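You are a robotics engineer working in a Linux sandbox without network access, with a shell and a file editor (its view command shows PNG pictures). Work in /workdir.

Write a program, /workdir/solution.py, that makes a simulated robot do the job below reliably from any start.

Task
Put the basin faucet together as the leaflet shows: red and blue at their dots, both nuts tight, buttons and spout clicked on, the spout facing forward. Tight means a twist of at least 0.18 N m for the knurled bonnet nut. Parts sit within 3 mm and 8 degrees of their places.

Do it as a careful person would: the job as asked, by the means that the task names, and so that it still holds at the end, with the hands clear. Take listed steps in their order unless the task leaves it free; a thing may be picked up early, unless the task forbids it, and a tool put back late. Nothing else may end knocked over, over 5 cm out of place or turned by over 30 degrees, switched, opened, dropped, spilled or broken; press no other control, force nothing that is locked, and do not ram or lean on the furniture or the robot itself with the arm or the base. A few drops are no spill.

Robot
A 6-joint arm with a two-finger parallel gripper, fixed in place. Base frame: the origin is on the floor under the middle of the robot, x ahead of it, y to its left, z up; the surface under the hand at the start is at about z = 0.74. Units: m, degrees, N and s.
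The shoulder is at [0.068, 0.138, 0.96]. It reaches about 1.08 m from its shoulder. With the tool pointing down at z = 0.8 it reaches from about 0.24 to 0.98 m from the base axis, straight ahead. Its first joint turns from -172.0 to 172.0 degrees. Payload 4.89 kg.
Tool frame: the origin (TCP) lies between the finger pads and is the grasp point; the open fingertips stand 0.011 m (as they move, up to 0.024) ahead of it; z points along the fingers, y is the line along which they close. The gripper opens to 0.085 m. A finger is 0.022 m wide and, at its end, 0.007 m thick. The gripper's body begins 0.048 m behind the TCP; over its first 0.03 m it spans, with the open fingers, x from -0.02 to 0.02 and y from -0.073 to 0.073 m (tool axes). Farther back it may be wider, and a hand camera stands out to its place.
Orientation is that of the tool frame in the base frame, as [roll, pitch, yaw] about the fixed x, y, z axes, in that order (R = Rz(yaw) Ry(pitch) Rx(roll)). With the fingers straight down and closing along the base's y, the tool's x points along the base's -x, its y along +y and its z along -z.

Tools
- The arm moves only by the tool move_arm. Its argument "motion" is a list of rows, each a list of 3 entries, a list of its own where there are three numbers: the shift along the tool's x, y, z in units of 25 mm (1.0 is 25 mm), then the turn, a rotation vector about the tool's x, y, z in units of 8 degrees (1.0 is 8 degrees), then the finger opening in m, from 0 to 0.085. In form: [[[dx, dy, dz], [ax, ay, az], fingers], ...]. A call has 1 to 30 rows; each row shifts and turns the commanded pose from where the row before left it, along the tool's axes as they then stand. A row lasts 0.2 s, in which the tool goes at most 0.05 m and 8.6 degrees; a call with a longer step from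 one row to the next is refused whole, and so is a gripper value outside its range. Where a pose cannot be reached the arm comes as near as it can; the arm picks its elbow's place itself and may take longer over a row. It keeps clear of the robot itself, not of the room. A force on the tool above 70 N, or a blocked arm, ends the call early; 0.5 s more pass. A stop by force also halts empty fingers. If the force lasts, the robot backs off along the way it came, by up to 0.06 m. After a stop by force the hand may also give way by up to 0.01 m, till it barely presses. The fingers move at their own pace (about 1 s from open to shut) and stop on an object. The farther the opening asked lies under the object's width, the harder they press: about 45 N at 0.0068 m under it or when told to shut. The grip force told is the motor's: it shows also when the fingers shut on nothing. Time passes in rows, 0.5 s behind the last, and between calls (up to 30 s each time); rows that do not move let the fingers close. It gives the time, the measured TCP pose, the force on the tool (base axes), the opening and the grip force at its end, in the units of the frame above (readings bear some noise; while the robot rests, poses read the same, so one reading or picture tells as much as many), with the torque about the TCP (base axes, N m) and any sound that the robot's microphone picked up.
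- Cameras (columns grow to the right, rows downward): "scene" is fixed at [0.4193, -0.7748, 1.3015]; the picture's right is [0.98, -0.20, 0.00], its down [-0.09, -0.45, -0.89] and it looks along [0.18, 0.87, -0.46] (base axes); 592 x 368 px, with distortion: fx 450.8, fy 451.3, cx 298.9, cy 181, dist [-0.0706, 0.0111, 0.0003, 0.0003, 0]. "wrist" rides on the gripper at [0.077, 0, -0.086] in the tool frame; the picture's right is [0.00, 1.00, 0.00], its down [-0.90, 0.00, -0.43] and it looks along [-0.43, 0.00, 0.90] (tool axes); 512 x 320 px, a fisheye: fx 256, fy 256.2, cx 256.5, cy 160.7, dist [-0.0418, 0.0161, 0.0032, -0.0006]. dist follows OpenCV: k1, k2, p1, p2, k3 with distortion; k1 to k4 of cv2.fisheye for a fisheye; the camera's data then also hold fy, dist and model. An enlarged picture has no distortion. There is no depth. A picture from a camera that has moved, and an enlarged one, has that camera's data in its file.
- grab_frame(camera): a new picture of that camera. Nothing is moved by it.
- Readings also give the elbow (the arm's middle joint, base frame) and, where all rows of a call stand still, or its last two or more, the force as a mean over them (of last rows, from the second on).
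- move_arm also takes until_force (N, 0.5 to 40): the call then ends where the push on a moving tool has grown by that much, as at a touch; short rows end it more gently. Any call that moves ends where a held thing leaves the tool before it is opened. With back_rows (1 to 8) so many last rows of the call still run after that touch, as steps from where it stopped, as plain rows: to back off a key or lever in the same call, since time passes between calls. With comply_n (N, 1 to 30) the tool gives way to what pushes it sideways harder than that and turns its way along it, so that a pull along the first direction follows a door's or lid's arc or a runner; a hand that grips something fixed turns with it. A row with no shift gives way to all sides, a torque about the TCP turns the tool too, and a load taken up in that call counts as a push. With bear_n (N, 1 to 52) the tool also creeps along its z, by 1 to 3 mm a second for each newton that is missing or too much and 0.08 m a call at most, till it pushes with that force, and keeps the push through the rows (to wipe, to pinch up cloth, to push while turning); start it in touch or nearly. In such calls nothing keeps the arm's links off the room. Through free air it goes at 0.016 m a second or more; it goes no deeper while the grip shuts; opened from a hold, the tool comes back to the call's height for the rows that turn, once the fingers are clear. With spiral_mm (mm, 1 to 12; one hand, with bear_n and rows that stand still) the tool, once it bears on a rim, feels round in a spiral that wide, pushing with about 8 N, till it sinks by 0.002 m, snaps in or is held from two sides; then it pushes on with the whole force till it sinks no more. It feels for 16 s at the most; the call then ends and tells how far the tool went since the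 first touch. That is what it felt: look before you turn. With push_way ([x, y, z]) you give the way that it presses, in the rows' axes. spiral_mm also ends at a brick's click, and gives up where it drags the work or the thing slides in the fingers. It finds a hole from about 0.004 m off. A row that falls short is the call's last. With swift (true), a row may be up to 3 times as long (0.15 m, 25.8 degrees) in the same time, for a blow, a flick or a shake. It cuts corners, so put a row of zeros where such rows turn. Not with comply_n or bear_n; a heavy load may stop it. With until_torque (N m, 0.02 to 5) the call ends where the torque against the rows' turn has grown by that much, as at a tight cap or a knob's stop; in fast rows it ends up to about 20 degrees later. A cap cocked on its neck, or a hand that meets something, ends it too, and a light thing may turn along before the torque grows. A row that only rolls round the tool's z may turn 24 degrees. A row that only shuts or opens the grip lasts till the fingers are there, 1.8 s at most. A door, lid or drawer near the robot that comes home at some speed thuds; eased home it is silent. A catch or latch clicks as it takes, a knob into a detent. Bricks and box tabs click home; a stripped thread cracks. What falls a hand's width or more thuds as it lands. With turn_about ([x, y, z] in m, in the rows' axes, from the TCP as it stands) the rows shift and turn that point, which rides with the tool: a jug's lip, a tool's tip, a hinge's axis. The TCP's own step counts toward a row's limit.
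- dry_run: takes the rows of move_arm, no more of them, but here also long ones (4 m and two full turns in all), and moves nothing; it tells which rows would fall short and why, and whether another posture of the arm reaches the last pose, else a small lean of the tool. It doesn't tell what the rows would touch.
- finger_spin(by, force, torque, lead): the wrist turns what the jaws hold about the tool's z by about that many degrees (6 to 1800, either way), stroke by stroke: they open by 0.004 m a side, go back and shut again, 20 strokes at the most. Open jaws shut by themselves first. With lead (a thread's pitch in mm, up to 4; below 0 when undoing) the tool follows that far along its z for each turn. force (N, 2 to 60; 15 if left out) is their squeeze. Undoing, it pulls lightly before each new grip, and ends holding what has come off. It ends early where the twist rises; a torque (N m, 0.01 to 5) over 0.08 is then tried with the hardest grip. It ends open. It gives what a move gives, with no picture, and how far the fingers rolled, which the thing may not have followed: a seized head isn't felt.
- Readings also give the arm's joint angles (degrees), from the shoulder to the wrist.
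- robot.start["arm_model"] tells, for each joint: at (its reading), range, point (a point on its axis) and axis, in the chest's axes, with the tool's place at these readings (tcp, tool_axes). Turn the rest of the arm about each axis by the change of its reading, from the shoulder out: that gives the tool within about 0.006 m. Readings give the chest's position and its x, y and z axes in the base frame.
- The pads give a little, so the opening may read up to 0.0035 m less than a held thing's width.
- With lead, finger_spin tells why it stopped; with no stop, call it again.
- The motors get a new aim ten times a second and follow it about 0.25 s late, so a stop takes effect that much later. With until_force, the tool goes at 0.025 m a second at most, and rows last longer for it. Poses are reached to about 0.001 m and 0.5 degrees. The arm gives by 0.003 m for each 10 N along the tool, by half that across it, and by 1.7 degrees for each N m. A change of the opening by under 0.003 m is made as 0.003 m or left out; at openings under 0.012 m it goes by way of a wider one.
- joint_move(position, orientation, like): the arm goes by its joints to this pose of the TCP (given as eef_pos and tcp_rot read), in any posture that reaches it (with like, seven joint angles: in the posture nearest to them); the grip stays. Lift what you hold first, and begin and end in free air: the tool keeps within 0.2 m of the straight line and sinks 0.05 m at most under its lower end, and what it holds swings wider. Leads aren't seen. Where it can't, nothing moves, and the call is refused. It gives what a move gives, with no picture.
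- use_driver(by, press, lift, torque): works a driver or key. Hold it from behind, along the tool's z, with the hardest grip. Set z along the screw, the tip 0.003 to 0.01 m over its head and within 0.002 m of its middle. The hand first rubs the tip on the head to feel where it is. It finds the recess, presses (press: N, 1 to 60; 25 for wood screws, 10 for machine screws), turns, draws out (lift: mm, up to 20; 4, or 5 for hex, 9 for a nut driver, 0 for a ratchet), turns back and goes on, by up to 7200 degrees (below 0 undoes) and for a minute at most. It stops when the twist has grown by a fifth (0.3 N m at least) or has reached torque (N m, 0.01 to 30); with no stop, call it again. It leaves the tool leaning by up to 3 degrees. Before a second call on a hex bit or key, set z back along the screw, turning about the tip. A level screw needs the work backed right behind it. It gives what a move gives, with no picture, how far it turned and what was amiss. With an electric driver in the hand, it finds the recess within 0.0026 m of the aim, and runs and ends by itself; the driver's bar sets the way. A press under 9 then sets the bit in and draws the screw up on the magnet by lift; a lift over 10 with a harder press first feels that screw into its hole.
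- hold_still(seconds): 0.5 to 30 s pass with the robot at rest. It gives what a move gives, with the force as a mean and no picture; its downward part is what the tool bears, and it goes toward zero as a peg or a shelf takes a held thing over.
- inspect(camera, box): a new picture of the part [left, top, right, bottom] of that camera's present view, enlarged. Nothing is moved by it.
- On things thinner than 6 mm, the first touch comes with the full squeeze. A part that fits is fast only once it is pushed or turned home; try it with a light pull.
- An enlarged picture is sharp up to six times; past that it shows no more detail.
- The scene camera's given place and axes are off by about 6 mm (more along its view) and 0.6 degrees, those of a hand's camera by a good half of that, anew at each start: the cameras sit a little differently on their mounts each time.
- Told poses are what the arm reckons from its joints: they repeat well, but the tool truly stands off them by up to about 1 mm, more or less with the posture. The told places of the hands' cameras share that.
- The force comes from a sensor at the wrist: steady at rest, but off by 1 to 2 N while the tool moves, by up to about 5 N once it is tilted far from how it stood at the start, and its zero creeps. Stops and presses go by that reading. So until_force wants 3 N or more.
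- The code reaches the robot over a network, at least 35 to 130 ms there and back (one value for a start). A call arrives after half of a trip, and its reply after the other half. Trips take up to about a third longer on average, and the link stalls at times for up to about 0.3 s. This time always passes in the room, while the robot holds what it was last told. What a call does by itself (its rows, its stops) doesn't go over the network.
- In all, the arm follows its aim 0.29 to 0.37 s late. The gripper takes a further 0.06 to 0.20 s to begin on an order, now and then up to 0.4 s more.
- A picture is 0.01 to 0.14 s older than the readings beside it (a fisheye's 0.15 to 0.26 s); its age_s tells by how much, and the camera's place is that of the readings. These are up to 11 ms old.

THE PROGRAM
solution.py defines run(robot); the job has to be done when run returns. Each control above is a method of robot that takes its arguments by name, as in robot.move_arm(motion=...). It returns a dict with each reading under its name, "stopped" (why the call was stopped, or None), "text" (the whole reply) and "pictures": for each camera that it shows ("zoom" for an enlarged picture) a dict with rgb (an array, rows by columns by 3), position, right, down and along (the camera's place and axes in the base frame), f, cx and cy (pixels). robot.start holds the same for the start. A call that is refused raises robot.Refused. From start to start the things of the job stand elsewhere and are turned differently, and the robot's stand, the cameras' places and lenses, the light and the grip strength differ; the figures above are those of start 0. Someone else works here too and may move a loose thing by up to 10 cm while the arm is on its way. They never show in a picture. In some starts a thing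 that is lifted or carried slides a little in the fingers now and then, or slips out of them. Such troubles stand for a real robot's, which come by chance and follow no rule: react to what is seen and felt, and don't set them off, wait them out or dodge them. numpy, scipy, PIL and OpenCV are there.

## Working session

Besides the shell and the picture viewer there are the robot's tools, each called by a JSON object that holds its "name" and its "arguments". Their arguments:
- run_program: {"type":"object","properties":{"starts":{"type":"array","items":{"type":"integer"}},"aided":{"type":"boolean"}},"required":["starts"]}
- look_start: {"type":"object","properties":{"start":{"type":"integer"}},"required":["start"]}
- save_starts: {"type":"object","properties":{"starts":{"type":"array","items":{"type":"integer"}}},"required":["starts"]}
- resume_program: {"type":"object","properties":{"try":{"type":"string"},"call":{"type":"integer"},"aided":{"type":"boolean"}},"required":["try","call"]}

Start 0 reads:
time_s: 0.0
eef_pos: [0.5875, 0.1038, 1.1046]
tcp_rot: [180.0, 0.0, 180.0]
ft_force: [0.0, 0.0, 0.0]
wrist_torque: [0.0, 0.0, 0.0]
grip_width: 0.0852
finger_force: 0.1
joint angles: [-3.3, 4.1, 0.0, 91.4, 95.5, 90.0, -3.3]
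elbow: [0.0911, 0.0049, 1.3838]
chest position: [-0.0001, -0.0002, 0.9599]
chest axes: [[1.0, 0.0001, 0.0], [-0.0001, 1.0, 0.0], [0.0, 0.0, 1.0]]
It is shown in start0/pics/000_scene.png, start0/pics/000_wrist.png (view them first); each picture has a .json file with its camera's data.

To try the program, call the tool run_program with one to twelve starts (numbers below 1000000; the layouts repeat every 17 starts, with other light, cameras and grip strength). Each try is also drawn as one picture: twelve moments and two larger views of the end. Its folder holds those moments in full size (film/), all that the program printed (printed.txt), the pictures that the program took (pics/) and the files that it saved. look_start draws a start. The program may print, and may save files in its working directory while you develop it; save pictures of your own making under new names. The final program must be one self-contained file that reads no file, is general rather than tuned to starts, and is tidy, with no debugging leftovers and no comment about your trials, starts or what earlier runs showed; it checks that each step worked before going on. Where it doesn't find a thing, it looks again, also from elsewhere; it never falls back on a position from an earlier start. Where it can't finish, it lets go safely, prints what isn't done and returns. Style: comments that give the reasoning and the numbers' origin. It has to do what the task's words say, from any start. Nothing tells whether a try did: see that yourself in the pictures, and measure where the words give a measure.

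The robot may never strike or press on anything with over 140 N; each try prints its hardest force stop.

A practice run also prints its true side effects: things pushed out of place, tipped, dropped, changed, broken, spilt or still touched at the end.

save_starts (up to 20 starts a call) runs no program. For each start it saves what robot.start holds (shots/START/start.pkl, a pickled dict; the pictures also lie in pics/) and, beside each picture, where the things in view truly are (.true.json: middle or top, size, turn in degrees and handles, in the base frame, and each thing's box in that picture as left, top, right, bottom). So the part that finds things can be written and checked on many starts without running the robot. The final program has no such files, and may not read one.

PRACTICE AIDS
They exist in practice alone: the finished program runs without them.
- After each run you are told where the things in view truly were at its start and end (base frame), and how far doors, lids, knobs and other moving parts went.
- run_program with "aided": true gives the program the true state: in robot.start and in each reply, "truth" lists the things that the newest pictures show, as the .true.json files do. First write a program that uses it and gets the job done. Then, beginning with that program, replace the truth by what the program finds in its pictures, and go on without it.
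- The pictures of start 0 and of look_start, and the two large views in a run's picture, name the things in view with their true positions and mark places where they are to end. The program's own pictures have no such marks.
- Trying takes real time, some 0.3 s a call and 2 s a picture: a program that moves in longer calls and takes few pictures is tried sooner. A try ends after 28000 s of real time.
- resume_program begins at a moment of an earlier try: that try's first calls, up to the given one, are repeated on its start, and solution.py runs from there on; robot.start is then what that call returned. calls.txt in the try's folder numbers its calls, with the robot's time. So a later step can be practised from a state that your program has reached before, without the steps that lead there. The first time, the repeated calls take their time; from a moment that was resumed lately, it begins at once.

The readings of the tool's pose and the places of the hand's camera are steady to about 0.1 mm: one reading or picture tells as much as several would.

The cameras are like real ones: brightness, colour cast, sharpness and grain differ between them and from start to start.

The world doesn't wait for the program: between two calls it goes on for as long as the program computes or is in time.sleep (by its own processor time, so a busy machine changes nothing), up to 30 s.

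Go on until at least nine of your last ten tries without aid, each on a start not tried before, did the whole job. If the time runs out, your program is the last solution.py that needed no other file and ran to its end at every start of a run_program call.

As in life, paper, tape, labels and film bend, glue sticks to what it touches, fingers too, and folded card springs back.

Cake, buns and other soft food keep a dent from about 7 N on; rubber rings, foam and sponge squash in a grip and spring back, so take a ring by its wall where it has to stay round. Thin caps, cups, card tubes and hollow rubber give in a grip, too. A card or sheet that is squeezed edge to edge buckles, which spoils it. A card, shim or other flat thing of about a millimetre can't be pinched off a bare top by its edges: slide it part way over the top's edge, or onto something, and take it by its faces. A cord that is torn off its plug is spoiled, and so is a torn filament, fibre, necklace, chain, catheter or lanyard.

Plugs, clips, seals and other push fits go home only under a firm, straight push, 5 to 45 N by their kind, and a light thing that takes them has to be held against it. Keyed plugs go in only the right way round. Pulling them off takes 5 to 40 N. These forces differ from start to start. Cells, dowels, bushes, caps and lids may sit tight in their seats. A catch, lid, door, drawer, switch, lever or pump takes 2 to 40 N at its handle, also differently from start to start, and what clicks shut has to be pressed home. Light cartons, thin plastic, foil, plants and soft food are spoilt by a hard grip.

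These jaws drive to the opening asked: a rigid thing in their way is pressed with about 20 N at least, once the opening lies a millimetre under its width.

```bash
cd /workdir; ls -laR . | head -50; cat start0/pics/*.json; nproc; free -g; python3 -c "import cv2, scipy, numpy; print(cv2.__version__, scipy.__version__, numpy.__version__)"; python3 --version
```

```text
.:
total 16
drwxr-xr-x  4 agent agent 4096 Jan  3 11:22 .
drwxr-xr-x 22 root  root  4096 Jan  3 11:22 ..
drwxr-xr-x  2 agent agent 4096 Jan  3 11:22 pics
drwxr-xr-x  3 agent agent 4096 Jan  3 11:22 start0

./pics:
total 8
drwxr-xr-x 2 agent agent 4096 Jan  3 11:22 .
drwxr-xr-x 4 agent agent 4096 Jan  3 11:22 ..

./start0:
total 12
drwxr-xr-x 3 agent agent 4096 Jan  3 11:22 .
drwxr-xr-x 4 agent agent 4096 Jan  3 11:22 ..
drwxr-xr-x 2 agent agent 4096 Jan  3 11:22 pics

./start0/pics:
total 544
drwxr-xr-x 2 agent agent   4096 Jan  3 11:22 .
drwxr-xr-x 3 agent agent   4096 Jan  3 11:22 ..
-rw-r--r-- 1 agent agent    275 Jan  1  1970 000_scene.json
-rw-r--r-- 1 agent agent 322283 Jan  1  1970 000_scene.png
-rw-r--r-- 1 agent agent    272 Jan  1  1970 000_wrist.json
-rw-r--r-- 1 agent agent 215451 Jan  1  1970 000_wrist.png
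{"position": [0.4193, -0.7748, 1.3015], "right": [0.9789, -0.2043, 0.0], "down": [-0.0936, -0.4484, -0.8889], "along": [0.1816, 0.8702, -0.458], "f": 450.8, "cx": 298.9, "cy": 181.0, "fy": 451.3, "dist": [-0.0706, 0.0111, 0.0003, 0.0003, 0], "model": "radial", "age_s": 0.04}{"position": [0.5113, 0.1046, 1.1905], "right": [0.0004, 1.0, 0.0003], "down": [0.9024, -0.0005, 0.4309], "along": [0.4309, 0.0001, -0.9024], "f": 256.0, "cx": 256.5, "cy": 160.7, "fy": 256.2, "dist": [-0.0418, 0.0161, 0.0032, -0.0006], "model": "fisheye", "age_s": 0.201}2
               total        used        free      shared  buff/cache   available
Mem:               3           0           3           0           0           3
Swap:              0           0           0
4.12.0 1.16.1 2.3.5
Python 3.13.15
```

View /workdir/start0/pics/000_scene.png

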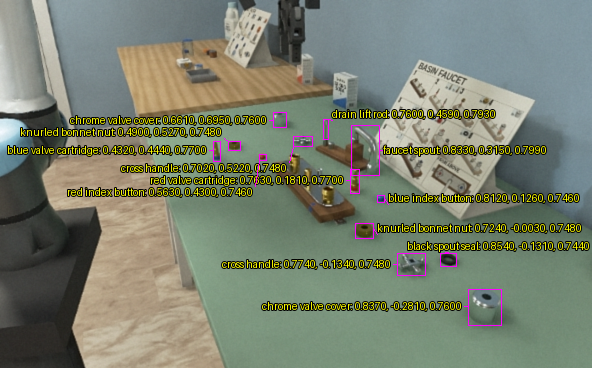

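View /workdir/start0/pics/000_wrist.png

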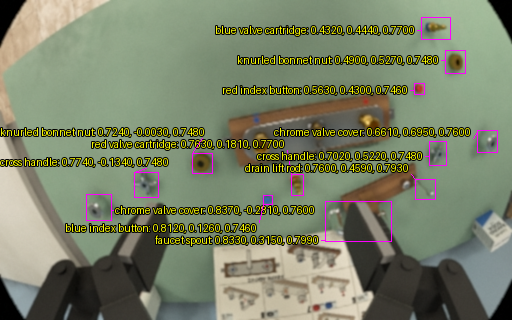

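{"name": "save_starts", "arguments": {"starts": [0,1,2,3,4,5,6,7,8,9,10,11,12,13,14,15,16]}}

```text
shots/0: start.pkl, pics/000_scene.true.json, pics/000_wrist.true.json
shots/1: start.pkl, pics/000_scene.true.json, pics/000_wrist.true.json
shots/2: start.pkl, pics/000_scene.true.json, pics/000_wrist.true.json
shots/3: start.pkl, pics/000_scene.true.json, pics/000_wrist.true.json
shots/4: start.pkl, pics/000_scene.true.json, pics/000_wrist.true.json
shots/5: start.pkl, pics/000_scene.true.json, pics/000_wrist.true.json
shots/6: start.pkl, pics/000_scene.true.json, pics/000_wrist.true.json
shots/7: start.pkl, pics/000_scene.true.json, pics/000_wrist.true.json
shots/8: start.pkl, pics/000_scene.true.json, pics/000_wrist.true.json
shots/9: start.pkl, pics/000_scene.true.json, pics/000_wrist.true.json
shots/10: start.pkl, pics/000_scene.true.json, pics/000_wrist.true.json
shots/11: start.pkl, pics/000_scene.true.json, pics/000_wrist.true.json
shots/12: start.pkl, pics/000_scene.true.json, pics/000_wrist.true.json
shots/13: start.pkl, pics/000_scene.true.json, pics/000_wrist.true.json
shots/14: start.pkl, pics/000_scene.true.json, pics/000_wrist.true.json
shots/15: start.pkl, pics/000_scene.true.json, pics/000_wrist.true.json
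shots/16: start.pkl, pics/000_scene.true.json, pics/000_wrist.true.json
```

{"name": "look_start", "arguments": {"start": 1}}

```text
time_s: 0.0
eef_pos: [-0.0297, 0.6055, 1.0083]
tcp_rot: [180.0, 0.0, -180.0]
ft_force: [0.0, 0.0, 0.0]
wrist_torque: [0.0, 0.0, 0.0]
grip_width: 0.0851
finger_force: 0.0
joint angles: [85.8, 16.8, 0.0, 90.4, 107.3, 90.0, 85.8]
elbow: [0.0619, 0.123, 1.3668]
chest position: [0.0001, -0.0001, 0.9601]
chest axes: [[1.0, 0.0, 0.0], [0.0, 1.0, 0.0], [0.0, 0.0, 1.0]]
pictures: runs/002_start1/pics/000_scene.png, runs/002_start1/pics/000_wrist.png
```

```bash
cd /workdir; cat shots/0/pics/000_scene.true.json; echo; cat shots/0/pics/000_wrist.true.json; echo; python3 -c "
import pickle
for i in range(17):
    s=pickle.load(open(f'shots/{i}/start.pkl','rb'))
    if i==0:
        for k,v in s.items():
            if k!='pictures': print(k,v)
            else:
                for c,p in v.items(): print(c,{a:(b if a!='rgb' else b.shape) for a,b in p.items()})
    print(i,s['eef_pos'],s['tcp_rot'],s['pictures']['scene']['position'],s['pictures']['scene']['along'],s['pictures']['scene']['rgb'].shape,s['pictures']['wrist']['rgb'].shape)
"
```

```text
{"time_s": 0.0, "things": [{"name": "red valve cartridge", "centre": [0.763, 0.181, 0.77], "size": [0.02, 0.02, 0.061], "yaw": -2.0, "tilt": 0, "foot_top_z": [0.74, 0.801], "box": [350, 169, 359, 193]}, {"name": "chrome valve cover", "centre": [0.661, 0.695, 0.76], "size": [0.044, 0.044, 0.041], "yaw": 68.0, "tilt": 0, "foot_top_z": [0.74, 0.781], "box": [273, 112, 286, 127]}, {"name": "cross handle", "centre": [0.702, 0.522, 0.748], "size": [0.057, 0.057, 0.016], "yaw": -14.0, "tilt": 0, "foot_top_z": [0.74, 0.756], "box": [293, 136, 312, 146]}, {"name": "blue valve cartridge", "centre": [0.432, 0.444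, 0.77], "size": [0.02, 0.02, 0.061], "yaw": 22.0, "tilt": 0, "foot_top_z": [0.74, 0.801], "box": [213, 141, 220, 161]}, {"name": "chrome valve cover", "centre": [0.837, -0.281, 0.76], "size": [0.044, 0.044, 0.041], "yaw": 115.0, "tilt": 0, "foot_top_z": [0.74, 0.781], "box": [468, 289, 501, 325]}, {"name": "cross handle", "centre": [0.774, -0.134, 0.748], "size": [0.057, 0.057, 0.016], "yaw": 95.0, "tilt": 0, "foot_top_z": [0.74, 0.756], "box": [397, 253, 425, 275]}, {"name": "black spout seal", "centre": [0.854, -0.131, 0.744], "size": [0.031, 0.031, 0.008], "yaw": -157.0, "tilt": 0, "foot_top_z": [0.74, 0.748], "box": [440, 253, 456, 266]}, {"name": "drain lift rod", "centre": [0.76, 0.459, 0.793], "size": [0.014, 0.014, 0.082], "yaw": -65.0, "tilt": 2, "foot_top_z": [0.752, 0.834], "box": [323, 119, 328, 139]}, {"name": "knurled bonnet nut", "centre": [0.49, 0.527, 0.748], "size": [0.036, 0.036, 0.016], "yaw": 145.0, "tilt": 0, "foot_top_z": [0.74, 0.756], "box": [228, 141, 240, 150]}, {"name": "red index button", "centre": [0.563, 0.43, 0.746], "size": [0.018, 0.018, 0.012], "yaw": -32.0, "tilt": 0, "foot_top_z": [0.74, 0.751], "box": [259, 154, 266, 160]}, {"name": "knurled bonnet nut", "centre": [0.724, -0.003, 0.748], "size": [0.036, 0.036, 0.016], "yaw": 49.0, "tilt": 0, "foot_top_z": [0.74, 0.756], "box": [355, 223, 373, 238]}, {"name": "blue index button", "centre": [0.812, 0.126, 0.746], "size": [0.018, 0.018, 0.012], "yaw": 78.0, "tilt": 0, "foot_top_z": [0.74, 0.751], "box": [377, 195, 384, 202]}, {"name": "faucet spout", "centre": [0.833, 0.315, 0.799], "size": [0.03, 0.127, 0.104], "yaw": -169.0, "tilt": 7, "foot_top_z": [0.74, 0.859], "box": [351, 125, 379, 175]}]}
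{"time_s": 0.0, "things": [{"name": "red valve cartridge", "centre": [0.763, 0.181, 0.77], "size": [0.02, 0.02, 0.061], "yaw": -2.0, "tilt": 0, "foot_top_z": [0.74, 0.801], "box": [291, 174, 303, 195]}, {"name": "chrome valve cover", "centre": [0.661, 0.695, 0.76], "size": [0.044, 0.044, 0.041], "yaw": 68.0, "tilt": 0, "foot_top_z": [0.74, 0.781], "box": [477, 130, 497, 152]}, {"name": "cross handle", "centre": [0.702, 0.522, 0.748], "size": [0.057, 0.057, 0.016], "yaw": -14.0, "tilt": 0, "foot_top_z": [0.74, 0.756], "box": [429, 141, 446, 165]}, {"name": "blue valve cartridge", "centre": [0.432, 0.444, 0.77], "size": [0.02, 0.02, 0.061], "yaw": 22.0, "tilt": 0, "foot_top_z": [0.74, 0.801], "box": [421, 17, 450, 39]}, {"name": "chrome valve cover", "centre": [0.837, -0.281, 0.76], "size": [0.044, 0.044, 0.041], "yaw": 115.0, "tilt": 0, "foot_top_z": [0.74, 0.781], "box": [86, 194, 111, 220]}, {"name": "cross handle", "centre": [0.774, -0.134, 0.748], "size": [0.057, 0.057, 0.016], "yaw": 95.0, "tilt": 0, "foot_top_z": [0.74, 0.756], "box": [134, 172, 158, 197]}, {"name": "black spout seal", "centre": [0.854, -0.131, 0.744], "size": [0.031, 0.031, 0.008], "yaw": -157.0, "tilt": 0, "foot_top_z": [0.74, 0.748]}, {"name": "drain lift rod", "centre": [0.76, 0.459, 0.793], "size": [0.014, 0.014, 0.082], "yaw": -65.0, "tilt": 2, "foot_top_z": [0.752, 0.834], "box": [415, 179, 435, 199]}, {"name": "knurled bonnet nut", "centre": [0.49, 0.527, 0.748], "size": [0.036, 0.036, 0.016], "yaw": 145.0, "tilt": 0, "foot_top_z": [0.74, 0.756], "box": [445, 50, 465, 73]}, {"name": "red index button", "centre": [0.563, 0.43, 0.746], "size": [0.018, 0.018, 0.012], "yaw": -32.0, "tilt": 0, "foot_top_z": [0.74, 0.751], "box": [414, 83, 424, 94]}, {"name": "knurled bonnet nut", "centre": [0.724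, -0.003, 0.748], "size": [0.036, 0.036, 0.016], "yaw": 49.0, "tilt": 0, "foot_top_z": [0.74, 0.756], "box": [192, 153, 212, 173]}, {"name": "blue index button", "centre": [0.812, 0.126, 0.746], "size": [0.018, 0.018, 0.012], "yaw": 78.0, "tilt": 0, "foot_top_z": [0.74, 0.751], "box": [263, 195, 272, 204]}, {"name": "faucet spout", "centre": [0.833, 0.315, 0.799], "size": [0.03, 0.127, 0.104], "yaw": -169.0, "tilt": 7, "foot_top_z": [0.74, 0.859], "box": [325, 201, 391, 241]}]}
stopped None
text time_s: 0.0
eef_pos: [0.5875, 0.1038, 1.1046]
tcp_rot: [180.0, 0.0, 180.0]
ft_force: [0.0, 0.0, 0.0]
wrist_torque: [0.0, 0.0, 0.0]
grip_width: 0.0852
finger_force: 0.1
joint angles: [-3.3, 4.1, 0.0, 91.4, 95.5, 90.0, -3.3]
elbow: [0.0911, 0.0049, 1.3838]
chest position: [-0.0001, -0.0002, 0.9599]
chest axes: [[1.0, 0.0001, 0.0], [-0.0001, 1.0, 0.0], [0.0, 0.0, 1.0]]
time_s 0.0
eef_pos [0.5875, 0.1038, 1.1046]
tcp_rot [180.0, 0.0, 180.0]
ft_force [0.0, 0.0, 0.0]
wrist_torque [0.0, 0.0, 0.0]
grip_width 0.0852
finger_force 0.1
joint angles [-3.3, 4.1, 0.0, 91.4, 95.5, 90.0, -3.3]
elbow [0.0911, 0.0049, 1.3838]
chest position [-0.0001, -0.0002, 0.9599]
chest axes [[1.0, 0.0001, 0.0], [-0.0001, 1.0, 0.0], [0.0, 0.0, 1.0]]
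scene {'position': array([ 0.4193, -0.7748,  1.3015]), 'right': array([ 0.9789, -0.2043,  0.    ]), 'down': array([-0.0936, -0.4484, -0.8889]), 'along': array([ 0.1816,  0.8702, -0.458 ]), 'f': 450.8, 'cx': 298.9, 'cy': 181.0, 'fy': 451.3, 'dist': array([-0.0706,  0.0111,  0.0003,  0.0003,  0.    ]), 'model': 'radial', 'age_s': 0.04, 'rgb': (368, 592, 3)}
wrist {'position': array([0.5113, 0.1046, 1.1905]), 'right': array([4.e-04, 1.e+00, 3.e-04]), 'down': array([ 9.024e-01, -5.000e-04,  4.309e-01]), 'along': array([ 4.309e-01,  1.000e-04, -9.024e-01]), 'f': 256.0, 'cx': 256.5, 'cy': 160.7, 'fy': 256.2, 'dist': array([-0.0418,  0.0161,  0.0032, -0.0006]), 'model': 'fisheye', 'age_s': 0.201, 'rgb': (320, 512, 3)}
arm_model {'at': [-3.33, 4.1, 0.0, 91.38, 95.5, 89.95, -3.31], 'range': [[-170.0, 170.0], [-95.0, 112.0], [0.0, 0.0], [2.0, 164.0], [-66.0, 273.0], [-170.0, 170.0], [-175.0, 175.0]], 'point': [[0.06, 0.0, 0.0], [0.068, 0.1378, 0.0], [0.068, 0.1378, 0.0], [0.0907, 0.0052, 0.4239], [0.4803, -0.0174, 0.3865], [0.4877, 0.1094, 0.3865], [0.5875, 0.1036, 0.2865]], 'axis': [[0.0, 0.0, 1.0], [0.058, 0.9983, 0.0], [0.0, 0.0, 0.0], [0.058, 0.9983, 0.0], [-0.058, -0.9983, 0.0], [-0.9983, 0.058, -0.0004], [0.0004, 0.0008, -1.0]], 'slides': [False, False, False, False, False, False, False], 'tcp': [0.5876, 0.1038, 0.1445], 'tool_axes': [[-1.0, 0.0003, -0.0004], [0.0003, 1.0, 0.0008], [0.0004, 0.0008, -1.0]]}
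0 [0.5875, 0.1038, 1.1046] [180.0, 0.0, 180.0] [ 0.4193 -0.7748  1.3015] [ 0.1816  0.8702 -0.458 ] (368, 592, 3) (320, 512, 3)
1 [-0.0297, 0.6055, 1.0083] [180.0, 0.0, -180.0] [-0.473   0.3119  1.1144] [ 0.9354  0.2704 -0.228 ] (368, 592, 3) (320, 512, 3)
2 [0.5477, 0.1176, 1.014] [-179.9, 0.0, 180.0] [ 0.9791 -0.3238  1.0631] [-0.4855  0.848  -0.2124] (368, 592, 3) (320, 512, 3)
3 [-0.1026, 0.5079, 1.0849] [-180.0, 0.0, -180.0] [ 0.9311 -0.0545  1.2467] [-0.5545  0.7199 -0.4175] (368, 592, 3) (320, 512, 3)
4 [0.2964, 0.538, 1.0813] [180.0, 0.0, -180.0] [ 1.2471 -0.0845  1.111 ] [-0.6531  0.6995 -0.29  ] (368, 592, 3) (320, 512, 3)
5 [0.5322, 0.2125, 1.1101] [180.0, 0.0, -180.0] [ 1.005  -0.4862  1.2986] [-0.2557  0.8121 -0.5245] (368, 592, 3) (320, 512, 3)
6 [0.4948, 0.3859, 1.0258] [180.0, 0.0, 180.0] [-0.5612  0.169   1.2032] [ 0.7944  0.4653 -0.3904] (368, 592, 3) (320, 512, 3)
7 [0.3504, 0.4346, 1.0987] [-179.9, -0.1, -180.0] [ 1.1409 -0.2772  1.2239] [-0.4688  0.7846 -0.4058] (368, 592, 3) (320, 512, 3)
8 [0.0445, 0.4618, 1.0304] [180.0, 0.0, -180.0] [1.1345 0.1068 1.105 ] [-0.8129  0.5255 -0.2511] (368, 592, 3) (320, 512, 3)
9 [-0.1437, 0.4751, 1.0217] [-179.9, -0.1, -179.9] [1.1553 0.5308 1.1433] [-0.9349  0.1652 -0.3142] (368, 592, 3) (320, 512, 3)
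10 [-0.0118, 0.5254, 1.0213] [180.0, 0.0, -180.0] [1.0827 0.0829 1.0955] [-0.8031  0.5518 -0.2246] (368, 592, 3) (320, 512, 3)
11 [-0.1706, 0.4301, 1.0597] [180.0, 0.0, 180.0] [-0.3598 -0.0343  1.1877] [ 0.6761  0.6395 -0.3658] (368, 592, 3) (320, 512, 3)
12 [0.0292, 0.5597, 1.1081] [-180.0, 0.0, -179.9] [1.0974 0.0439 1.2916] [-0.7161  0.5173 -0.4686] (368, 592, 3) (320, 512, 3)
13 [0.314, 0.5001, 1.0946] [-179.9, 0.1, 180.0] [ 0.8942 -0.3401  1.0865] [-0.4356  0.8658 -0.2461] (368, 592, 3) (320, 512, 3)
14 [0.1474, 0.435, 1.0563] [180.0, 0.0, 180.0] [-0.2738  0.5433  1.1495] [ 0.921  -0.224  -0.3186] (368, 592, 3) (320, 512, 3)
15 [0.4244, 0.1827, 1.0885] [180.0, 0.1, 180.0] [ 1.2359 -0.2434  1.3114] [-0.587   0.621  -0.5194] (368, 592, 3) (320, 512, 3)
16 [0.102, 0.5525, 1.0212] [180.0, 0.0, -180.0] [ 1.2066 -0.1772  1.1934] [-0.629   0.6712 -0.3922] (368, 592, 3) (320, 512, 3)
```

View /workdir/runs/002_start1/pics/000_scene.png

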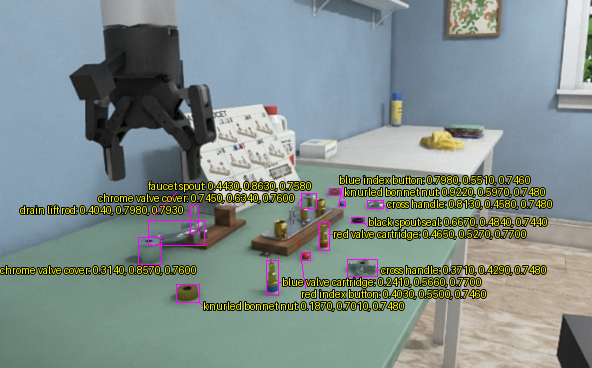

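View /workdir/runs/002_start1/pics/000_wrist.png

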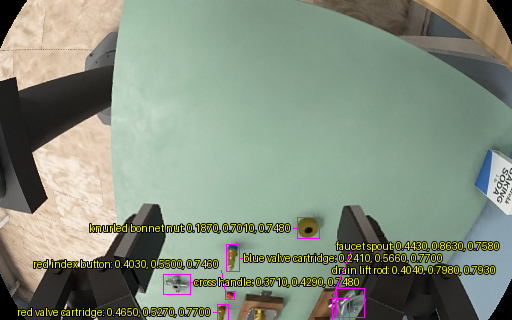

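```bash
cd /workdir; mkdir -p tmp; cat > tmp/sheet.py <<'E'
import pickle, numpy as np, cv2, json
for cam in ['scene','wrist']:
    for k,rng in enumerate([range(0,9),range(9,17)]):
        ims=[]
        for i in rng:
            s=pickle.load(open(f'shots/{i}/start.pkl','rb'))
            im=s['pictures'][cam]['rgb'][:,:,::-1].copy()
            cv2.putText(im,str(i),(5,25),0,0.9,(0,0,255),2)
            ims.append(im)
        while len(ims)<9: ims.append(np.zeros_like(ims[0]))
        cv2.imwrite(f'tmp/sheet_{cam}{k}.png',np.vstack([np.hstack(ims[r*3:r*3+3]) for r in range(3)]))
for i in range(17):
    T={}
    for cam in ['scene','wrist']:
        for t in json.load(open(f'shots/{i}/pics/000_{cam}.true.json'))['things']:
            T[(t['name'],tuple(t['centre']))]=t
    print('---',i,len(T))
    for k in sorted(T):
        t=T[k]
        if 'spout' in t['name'] or 'rod' in t['name'] or t['tilt']!=0 or i<2: print('  ',{a:b for a,b in t.items() if a!='box'})
E
python3 tmp/sheet.py
```

```text
--- 0 13
   {'name': 'black spout seal', 'centre': [0.854, -0.131, 0.744], 'size': [0.031, 0.031, 0.008], 'yaw': -157.0, 'tilt': 0, 'foot_top_z': [0.74, 0.748]}
   {'name': 'blue index button', 'centre': [0.812, 0.126, 0.746], 'size': [0.018, 0.018, 0.012], 'yaw': 78.0, 'tilt': 0, 'foot_top_z': [0.74, 0.751]}
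   {'name': 'blue valve cartridge', 'centre': [0.432, 0.444, 0.77], 'size': [0.02, 0.02, 0.061], 'yaw': 22.0, 'tilt': 0, 'foot_top_z': [0.74, 0.801]}
   {'name': 'chrome valve cover', 'centre': [0.661, 0.695, 0.76], 'size': [0.044, 0.044, 0.041], 'yaw': 68.0, 'tilt': 0, 'foot_top_z': [0.74, 0.781]}
   {'name': 'chrome valve cover', 'centre': [0.837, -0.281, 0.76], 'size': [0.044, 0.044, 0.041], 'yaw': 115.0, 'tilt': 0, 'foot_top_z': [0.74, 0.781]}
   {'name': 'cross handle', 'centre': [0.702, 0.522, 0.748], 'size': [0.057, 0.057, 0.016], 'yaw': -14.0, 'tilt': 0, 'foot_top_z': [0.74, 0.756]}
   {'name': 'cross handle', 'centre': [0.774, -0.134, 0.748], 'size': [0.057, 0.057, 0.016], 'yaw': 95.0, 'tilt': 0, 'foot_top_z': [0.74, 0.756]}
   {'name': 'drain lift rod', 'centre': [0.76, 0.459, 0.793], 'size': [0.014, 0.014, 0.082], 'yaw': -65.0, 'tilt': 2, 'foot_top_z': [0.752, 0.834]}
   {'name': 'faucet spout', 'centre': [0.833, 0.315, 0.799], 'size': [0.03, 0.127, 0.104], 'yaw': -169.0, 'tilt': 7, 'foot_top_z': [0.74, 0.859]}
   {'name': 'knurled bonnet nut', 'centre': [0.49, 0.527, 0.748], 'size': [0.036, 0.036, 0.016], 'yaw': 145.0, 'tilt': 0, 'foot_top_z': [0.74, 0.756]}
   {'name': 'knurled bonnet nut', 'centre': [0.724, -0.003, 0.748], 'size': [0.036, 0.036, 0.016], 'yaw': 49.0, 'tilt': 0, 'foot_top_z': [0.74, 0.756]}
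   {'name': 'red index button', 'centre': [0.563, 0.43, 0.746], 'size': [0.018, 0.018, 0.012], 'yaw': -32.0, 'tilt': 0, 'foot_top_z': [0.74, 0.751]}
   {'name': 'red valve cartridge', 'centre': [0.763, 0.181, 0.77], 'size': [0.02, 0.02, 0.061], 'yaw': -2.0, 'tilt': 0, 'foot_top_z': [0.74, 0.801]}
--- 1 13
   {'name': 'black spout seal', 'centre': [0.667, 0.484, 0.744], 'size': [0.031, 0.031, 0.008], 'yaw': -124.0, 'tilt': 0, 'foot_top_z': [0.74, 0.748]}
   {'name': 'blue index button', 'centre': [0.798, 0.551, 0.746], 'size': [0.018, 0.018, 0.012], 'yaw': 16.0, 'tilt': 0, 'foot_top_z': [0.74, 0.751]}
   {'name': 'blue valve cartridge', 'centre': [0.241, 0.566, 0.77], 'size': [0.02, 0.02, 0.061], 'yaw': -153.0, 'tilt': 0, 'foot_top_z': [0.74, 0.801]}
   {'name': 'chrome valve cover', 'centre': [0.314, 0.857, 0.76], 'size': [0.044, 0.044, 0.041], 'yaw': 149.0, 'tilt': 0, 'foot_top_z': [0.74, 0.781]}
   {'name': 'chrome valve cover', 'centre': [0.745, 0.634, 0.76], 'size': [0.044, 0.044, 0.041], 'yaw': 161.0, 'tilt': 0, 'foot_top_z': [0.74, 0.781]}
   {'name': 'cross handle', 'centre': [0.371, 0.429, 0.748], 'size': [0.057, 0.057, 0.016], 'yaw': -3.0, 'tilt': 0, 'foot_top_z': [0.74, 0.756]}
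   {'name': 'cross handle', 'centre': [0.813, 0.458, 0.748], 'size': [0.057, 0.057, 0.016], 'yaw': 50.0, 'tilt': 0, 'foot_top_z': [0.74, 0.756]}
   {'name': 'drain lift rod', 'centre': [0.404, 0.798, 0.793], 'size': [0.014, 0.014, 0.082], 'yaw': -5.0, 'tilt': 2, 'foot_top_z': [0.752, 0.834]}
   {'name': 'faucet spout', 'centre': [0.443, 0.863, 0.758], 'size': [0.03, 0.127, 0.104], 'yaw': 70.0, 'tilt': 82, 'foot_top_z': [0.73, 0.785]}
   {'name': 'knurled bonnet nut', 'centre': [0.187, 0.701, 0.748], 'size': [0.036, 0.036, 0.016], 'yaw': 145.0, 'tilt': 0, 'foot_top_z': [0.74, 0.756]}
   {'name': 'knurled bonnet nut', 'centre': [0.922, 0.597, 0.748], 'size': [0.036, 0.036, 0.016], 'yaw': -37.0, 'tilt': 0, 'foot_top_z': [0.74, 0.756]}
   {'name': 'red index button', 'centre': [0.403, 0.55, 0.746], 'size': [0.018, 0.018, 0.012], 'yaw': 152.0, 'tilt': 0, 'foot_top_z': [0.74, 0.751]}
   {'name': 'red valve cartridge', 'centre': [0.465, 0.527, 0.77], 'size': [0.02, 0.02, 0.061], 'yaw': 21.0, 'tilt': 0, 'foot_top_z': [0.74, 0.801]}
--- 2 13
   {'name': 'black spout seal', 'centre': [0.609, 0.274, 0.744], 'size': [0.031, 0.031, 0.008], 'yaw': 139.0, 'tilt': 0, 'foot_top_z': [0.74, 0.748]}
   {'name': 'drain lift rod', 'centre': [0.262, 0.671, 0.793], 'size': [0.014, 0.014, 0.082], 'yaw': -25.0, 'tilt': 2, 'foot_top_z': [0.752, 0.834]}
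   {'name': 'faucet spout', 'centre': [0.366, 0.614, 0.76], 'size': [0.03, 0.127, 0.104], 'yaw': -26.0, 'tilt': 84, 'foot_top_z': [0.739, 0.781]}
--- 3 13
   {'name': 'black spout seal', 'centre': [0.301, 0.546, 0.744], 'size': [0.031, 0.031, 0.008], 'yaw': 60.0, 'tilt': 0, 'foot_top_z': [0.74, 0.748]}
   {'name': 'drain lift rod', 'centre': [0.343, 0.863, 0.793], 'size': [0.014, 0.014, 0.082], 'yaw': -20.0, 'tilt': 2, 'foot_top_z': [0.752, 0.834]}
   {'name': 'faucet spout', 'centre': [0.465, 0.803, 0.779], 'size': [0.03, 0.127, 0.104], 'yaw': -98.0, 'tilt': 20, 'foot_top_z': [0.708, 0.849]}
--- 4 13
   {'name': 'black spout seal', 'centre': [0.643, 0.461, 0.744], 'size': [0.031, 0.031, 0.008], 'yaw': 43.0, 'tilt': 0, 'foot_top_z': [0.74, 0.748]}
   {'name': 'drain lift rod', 'centre': [0.524, 0.687, 0.793], 'size': [0.014, 0.014, 0.082], 'yaw': -15.0, 'tilt': 2, 'foot_top_z': [0.752, 0.834]}
   {'name': 'faucet spout', 'centre': [0.601, 0.749, 0.76], 'size': [0.03, 0.127, 0.104], 'yaw': 45.0, 'tilt': 104, 'foot_top_z': [0.733, 0.787]}
--- 5 14
   {'name': 'black spout seal', 'centre': [0.831, 0.299, 0.744], 'size': [0.031, 0.031, 0.008], 'yaw': 72.0, 'tilt': 0, 'foot_top_z': [0.74, 0.748]}
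   {'name': 'drain lift rod', 'centre': [0.654, 0.474, 0.793], 'size': [0.014, 0.014, 0.082], 'yaw': -41.0, 'tilt': 2, 'foot_top_z': [0.752, 0.834]}
   {'name': 'faucet spout', 'centre': [0.681, 0.434, 0.761], 'size': [0.03, 0.127, 0.104], 'yaw': 172.0, 'tilt': 85, 'foot_top_z': [0.739, 0.783]}
   {'name': 'spout rest', 'centre': [0.717, 0.417, 0.768], 'size': [0.19, 0.06, 0.056], 'yaw': -41.0, 'tilt': 0, 'foot_top_z': [0.74, 0.796]}
--- 6 13
   {'name': 'black spout seal', 'centre': [0.291, 0.786, 0.744], 'size': [0.031, 0.031, 0.008], 'yaw': 127.0, 'tilt': 0, 'foot_top_z': [0.74, 0.748]}
   {'name': 'drain lift rod', 'centre': [0.066, 0.853, 0.793], 'size': [0.014, 0.014, 0.082], 'yaw': -2.0, 'tilt': 4, 'foot_top_z': [0.752, 0.834]}
   {'name': 'faucet spout', 'centre': [0.119, 0.838, 0.764], 'size': [0.03, 0.127, 0.104], 'yaw': -3.0, 'tilt': 66, 'foot_top_z': [0.717, 0.812]}
--- 7 13
   {'name': 'black spout seal', 'centre': [0.881, 0.327, 0.744], 'size': [0.031, 0.031, 0.008], 'yaw': 98.0, 'tilt': 0, 'foot_top_z': [0.74, 0.748]}
   {'name': 'drain lift rod', 'centre': [0.506, 0.62, 0.793], 'size': [0.014, 0.014, 0.082], 'yaw': -17.0, 'tilt': 0, 'foot_top_z': [0.752, 0.834]}
   {'name': 'faucet spout', 'centre': [0.66, 0.55, 0.753], 'size': [0.03, 0.127, 0.104], 'yaw': -44.0, 'tilt': 93, 'foot_top_z': [0.736, 0.771]}
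--- 8 13
   {'name': 'black spout seal', 'centre': [0.558, 0.736, 0.744], 'size': [0.031, 0.031, 0.008], 'yaw': -165.0, 'tilt': 0, 'foot_top_z': [0.74, 0.748]}
   {'name': 'drain lift rod', 'centre': [0.248, 0.743, 0.793], 'size': [0.014, 0.014, 0.082], 'yaw': 1.0, 'tilt': 2, 'foot_top_z': [0.752, 0.834]}
   {'name': 'faucet spout', 'centre': [0.36, 0.694, 0.76], 'size': [0.03, 0.127, 0.104], 'yaw': -78.0, 'tilt': 104, 'foot_top_z': [0.733, 0.787]}
--- 9 13
   {'name': 'black spout seal', 'centre': [0.059, 0.735, 0.744], 'size': [0.031, 0.031, 0.008], 'yaw': -149.0, 'tilt': 0, 'foot_top_z': [0.74, 0.748]}
   {'name': 'drain lift rod', 'centre': [0.05, 0.803, 0.793], 'size': [0.014, 0.014, 0.082], 'yaw': 7.0, 'tilt': 2, 'foot_top_z': [0.752, 0.834]}
   {'name': 'faucet spout', 'centre': [0.232, 0.804, 0.759], 'size': [0.03, 0.127, 0.104], 'yaw': -20.0, 'tilt': 94, 'foot_top_z': [0.732, 0.786]}
--- 10 14
   {'name': 'black spout seal', 'centre': [0.406, 0.495, 0.744], 'size': [0.031, 0.031, 0.008], 'yaw': -82.0, 'tilt': 0, 'foot_top_z': [0.74, 0.748]}
   {'name': 'drain lift rod', 'centre': [0.006, 0.773, 0.793], 'size': [0.014, 0.014, 0.082], 'yaw': 15.0, 'tilt': 2, 'foot_top_z': [0.752, 0.834]}
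   {'name': 'faucet spout', 'centre': [0.099, 0.717, 0.753], 'size': [0.03, 0.127, 0.104], 'yaw': 98.0, 'tilt': 93, 'foot_top_z': [0.736, 0.771]}
   {'name': 'spout rest', 'centre': [0.088, 0.794, 0.768], 'size': [0.19, 0.06, 0.056], 'yaw': 15.0, 'tilt': 0, 'foot_top_z': [0.74, 0.796]}
--- 11 12
   {'name': 'black spout seal', 'centre': [0.459, 0.855, 0.744], 'size': [0.031, 0.031, 0.008], 'yaw': 80.0, 'tilt': 0, 'foot_top_z': [0.74, 0.748]}
   {'name': 'drain lift rod', 'centre': [0.084, 0.846, 0.793], 'size': [0.014, 0.014, 0.082], 'yaw': -3.0, 'tilt': 2, 'foot_top_z': [0.752, 0.834]}
   {'name': 'faucet spout', 'centre': [0.062, 0.936, 0.753], 'size': [0.03, 0.127, 0.104], 'yaw': -109.0, 'tilt': 93, 'foot_top_z': [0.736, 0.771]}
--- 12 13
   {'name': 'black spout seal', 'centre': [0.645, 0.388, 0.744], 'size': [0.031, 0.031, 0.008], 'yaw': -7.0, 'tilt': 0, 'foot_top_z': [0.74, 0.748]}
   {'name': 'drain lift rod', 'centre': [0.216, 0.714, 0.793], 'size': [0.014, 0.014, 0.082], 'yaw': 7.0, 'tilt': 4, 'foot_top_z': [0.751, 0.835]}
   {'name': 'faucet spout', 'centre': [0.262, 0.666, 0.796], 'size': [0.03, 0.127, 0.104], 'yaw': 30.0, 'tilt': 152, 'foot_top_z': [0.72, 0.872]}
--- 13 14
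   {'name': 'black spout seal', 'centre': [0.789, 0.475, 0.744], 'size': [0.031, 0.031, 0.008], 'yaw': -74.0, 'tilt': 0, 'foot_top_z': [0.74, 0.748]}
   {'name': 'drain lift rod', 'centre': [0.243, 0.66, 0.793], 'size': [0.014, 0.014, 0.082], 'yaw': -4.0, 'tilt': 2, 'foot_top_z': [0.752, 0.834]}
   {'name': 'faucet spout', 'centre': [0.341, 0.678, 0.776], 'size': [0.03, 0.127, 0.104], 'yaw': 158.0, 'tilt': 46, 'foot_top_z': [0.703, 0.85]}
   {'name': 'spout rest', 'centre': [0.327, 0.654, 0.768], 'size': [0.19, 0.06, 0.056], 'yaw': -4.0, 'tilt': 0, 'foot_top_z': [0.74, 0.796]}
--- 14 13
   {'name': 'black spout seal', 'centre': [0.823, 0.054, 0.744], 'size': [0.031, 0.031, 0.008], 'yaw': -26.0, 'tilt': 0, 'foot_top_z': [0.74, 0.748]}
   {'name': 'drain lift rod', 'centre': [0.612, 0.514, 0.793], 'size': [0.014, 0.014, 0.082], 'yaw': -43.0, 'tilt': 2, 'foot_top_z': [0.752, 0.834]}
   {'name': 'faucet spout', 'centre': [0.721, 0.4, 0.757], 'size': [0.03, 0.127, 0.104], 'yaw': -96.0, 'tilt': 94, 'foot_top_z': [0.733, 0.781]}
--- 15 13
   {'name': 'black spout seal', 'centre': [0.5, 0.563, 0.744], 'size': [0.031, 0.031, 0.008], 'yaw': -119.0, 'tilt': 0, 'foot_top_z': [0.74, 0.748]}
   {'name': 'drain lift rod', 'centre': [0.603, 0.511, 0.793], 'size': [0.014, 0.014, 0.082], 'yaw': -36.0, 'tilt': 2, 'foot_top_z': [0.752, 0.834]}
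   {'name': 'faucet spout', 'centre': [0.696, 0.569, 0.758], 'size': [0.03, 0.127, 0.104], 'yaw': 16.0, 'tilt': 100, 'foot_top_z': [0.734, 0.782]}
--- 16 13
   {'name': 'black spout seal', 'centre': [0.74, 0.487, 0.744], 'size': [0.031, 0.031, 0.008], 'yaw': 60.0, 'tilt': 0, 'foot_top_z': [0.74, 0.748]}
   {'name': 'drain lift rod', 'centre': [0.507, 0.613, 0.793], 'size': [0.014, 0.014, 0.082], 'yaw': -34.0, 'tilt': 2, 'foot_top_z': [0.752, 0.834]}
   {'name': 'faucet spout', 'centre': [0.61, 0.515, 0.768], 'size': [0.03, 0.127, 0.104], 'yaw': -117.0, 'tilt': 106, 'foot_top_z': [0.726, 0.809]}
```

View /workdir/tmp/sheet_scene0.png

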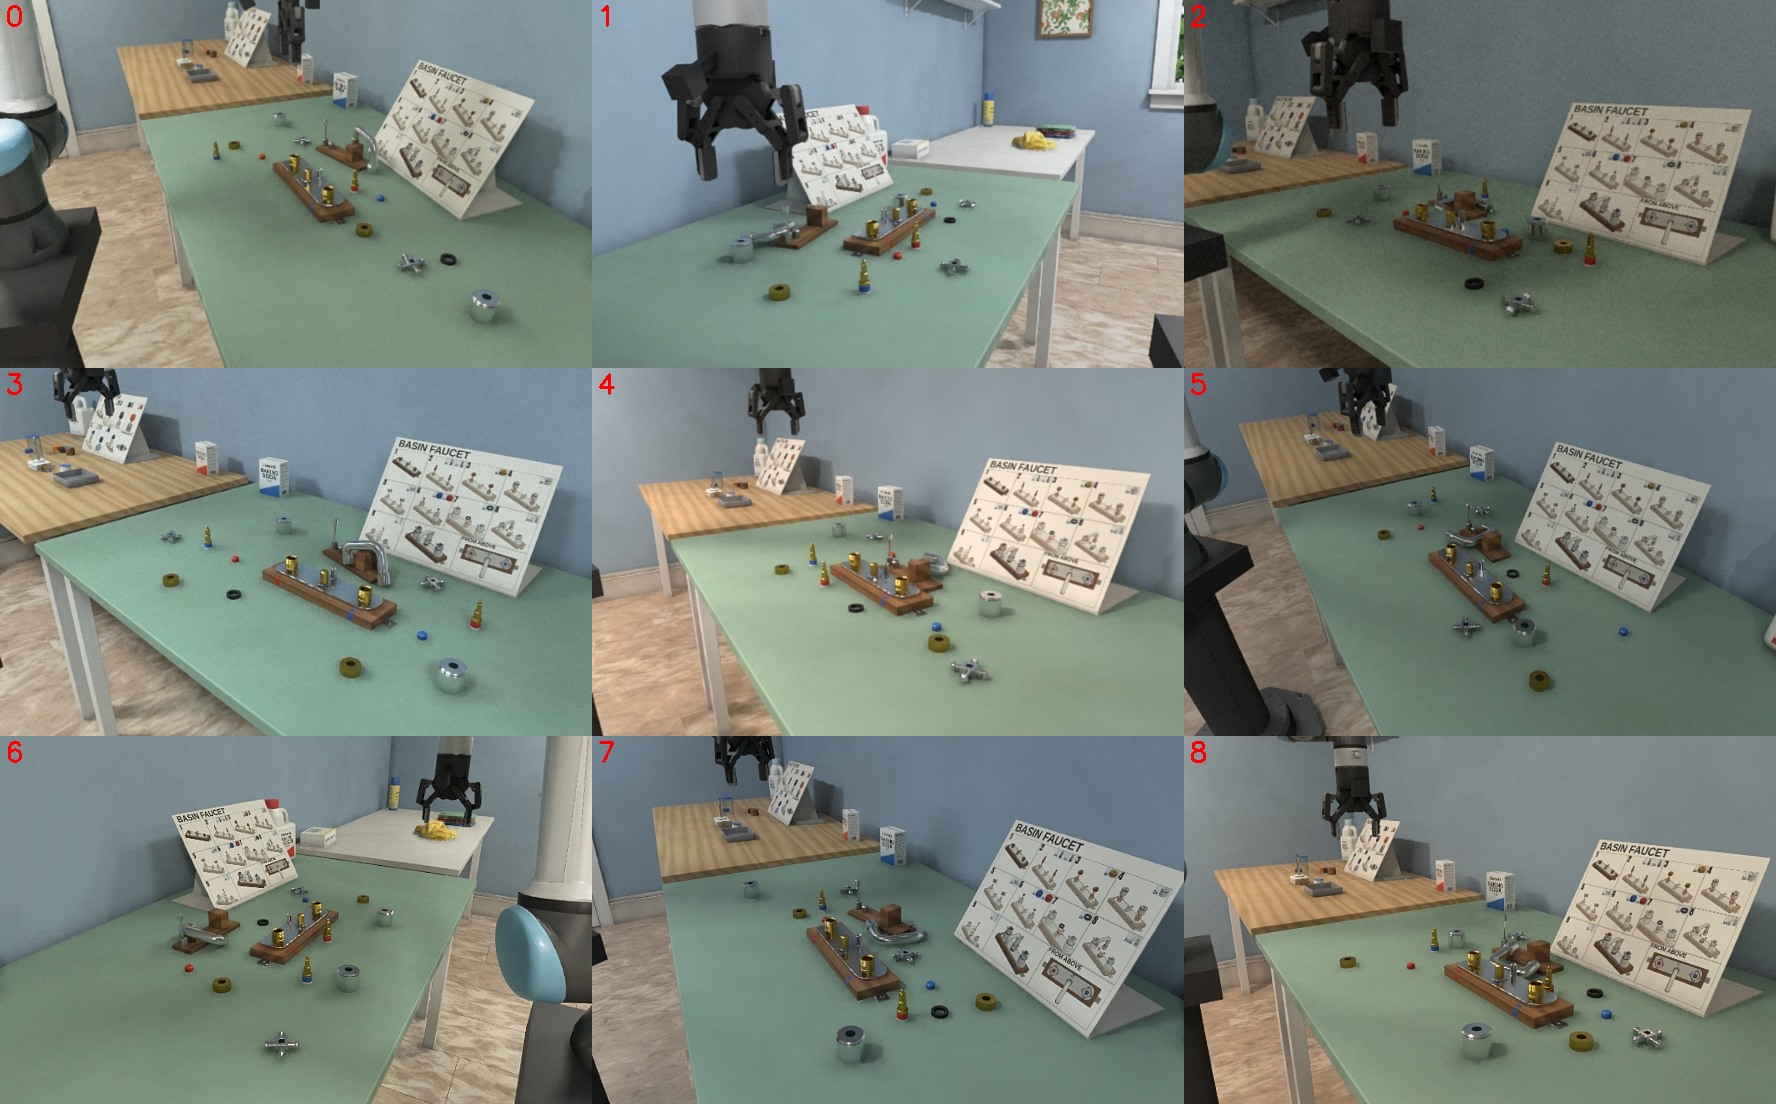

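View /workdir/tmp/sheet_wrist0.png

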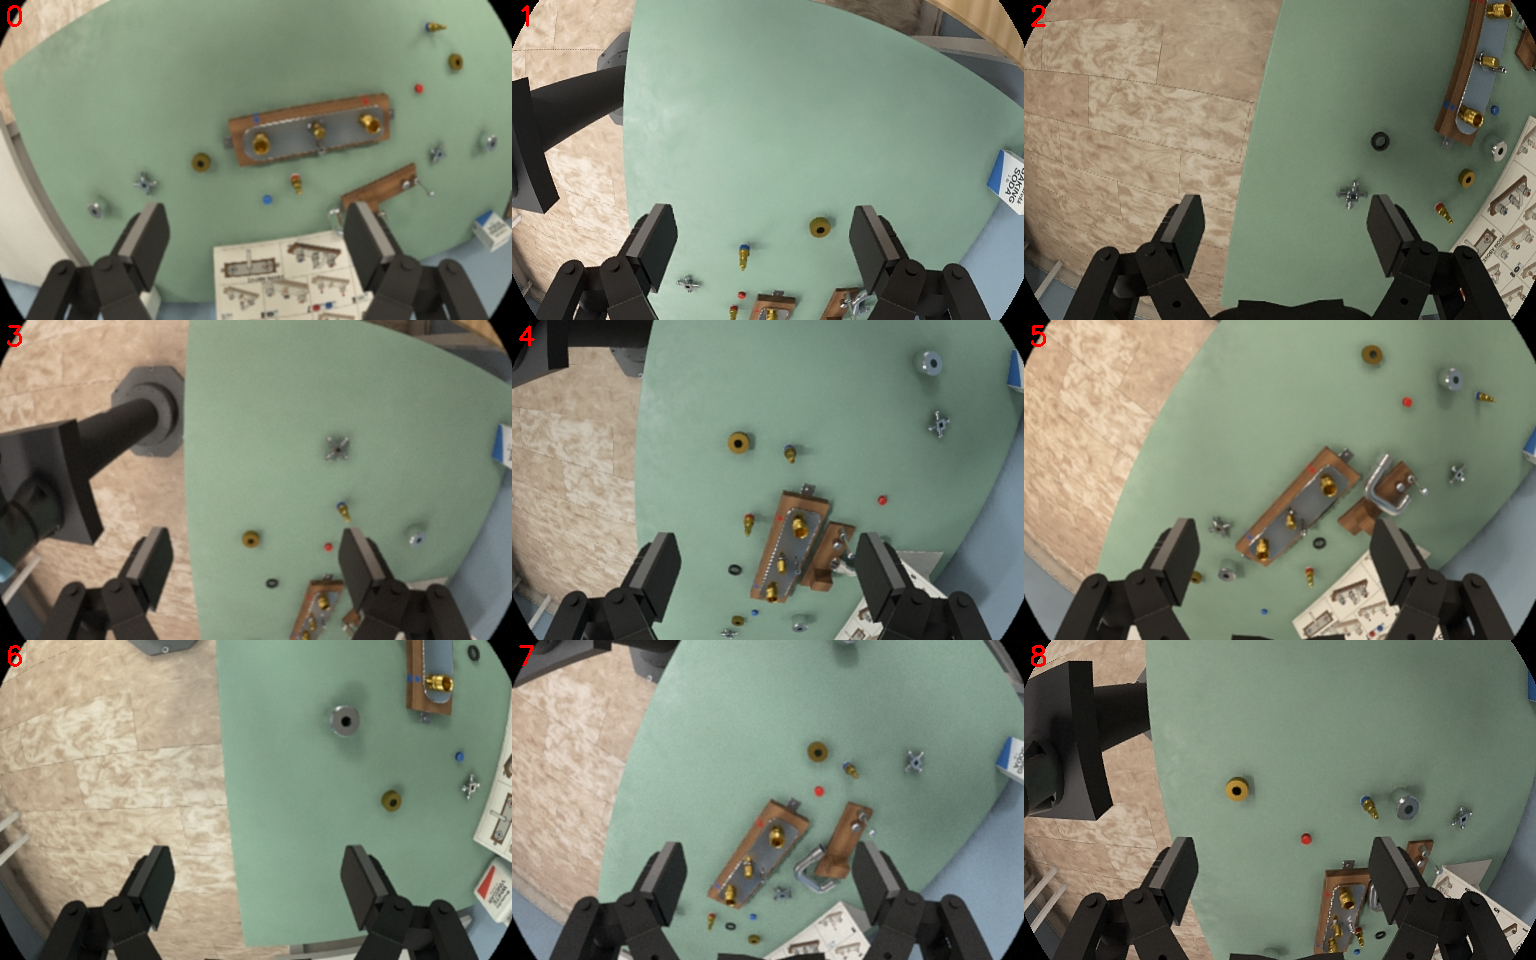

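```bash
cd /workdir; cat > solution.py <<'E'
import os
def run(robot):
    print(os.getcwd(), os.listdir('.'), os.path.exists('/workdir/tmp'))
    print([a for a in dir(robot) if not a.startswith('_')])
    print(robot.start.get('truth'))
    for box in [[385,65,565,240],[400,70,490,130],[470,75,560,135],[395,115,485,175],[460,120,550,180],[385,160,475,220],[450,170,540,230],[255,175,410,265],[315,150,405,220]]:
        r=robot.inspect(camera='scene',box=box)
        p=r['pictures']['zoom']
        print(r['text'],{k:(v if k!='rgb' else v.shape) for k,v in p.items()})
E
```

```text
(no output)
```

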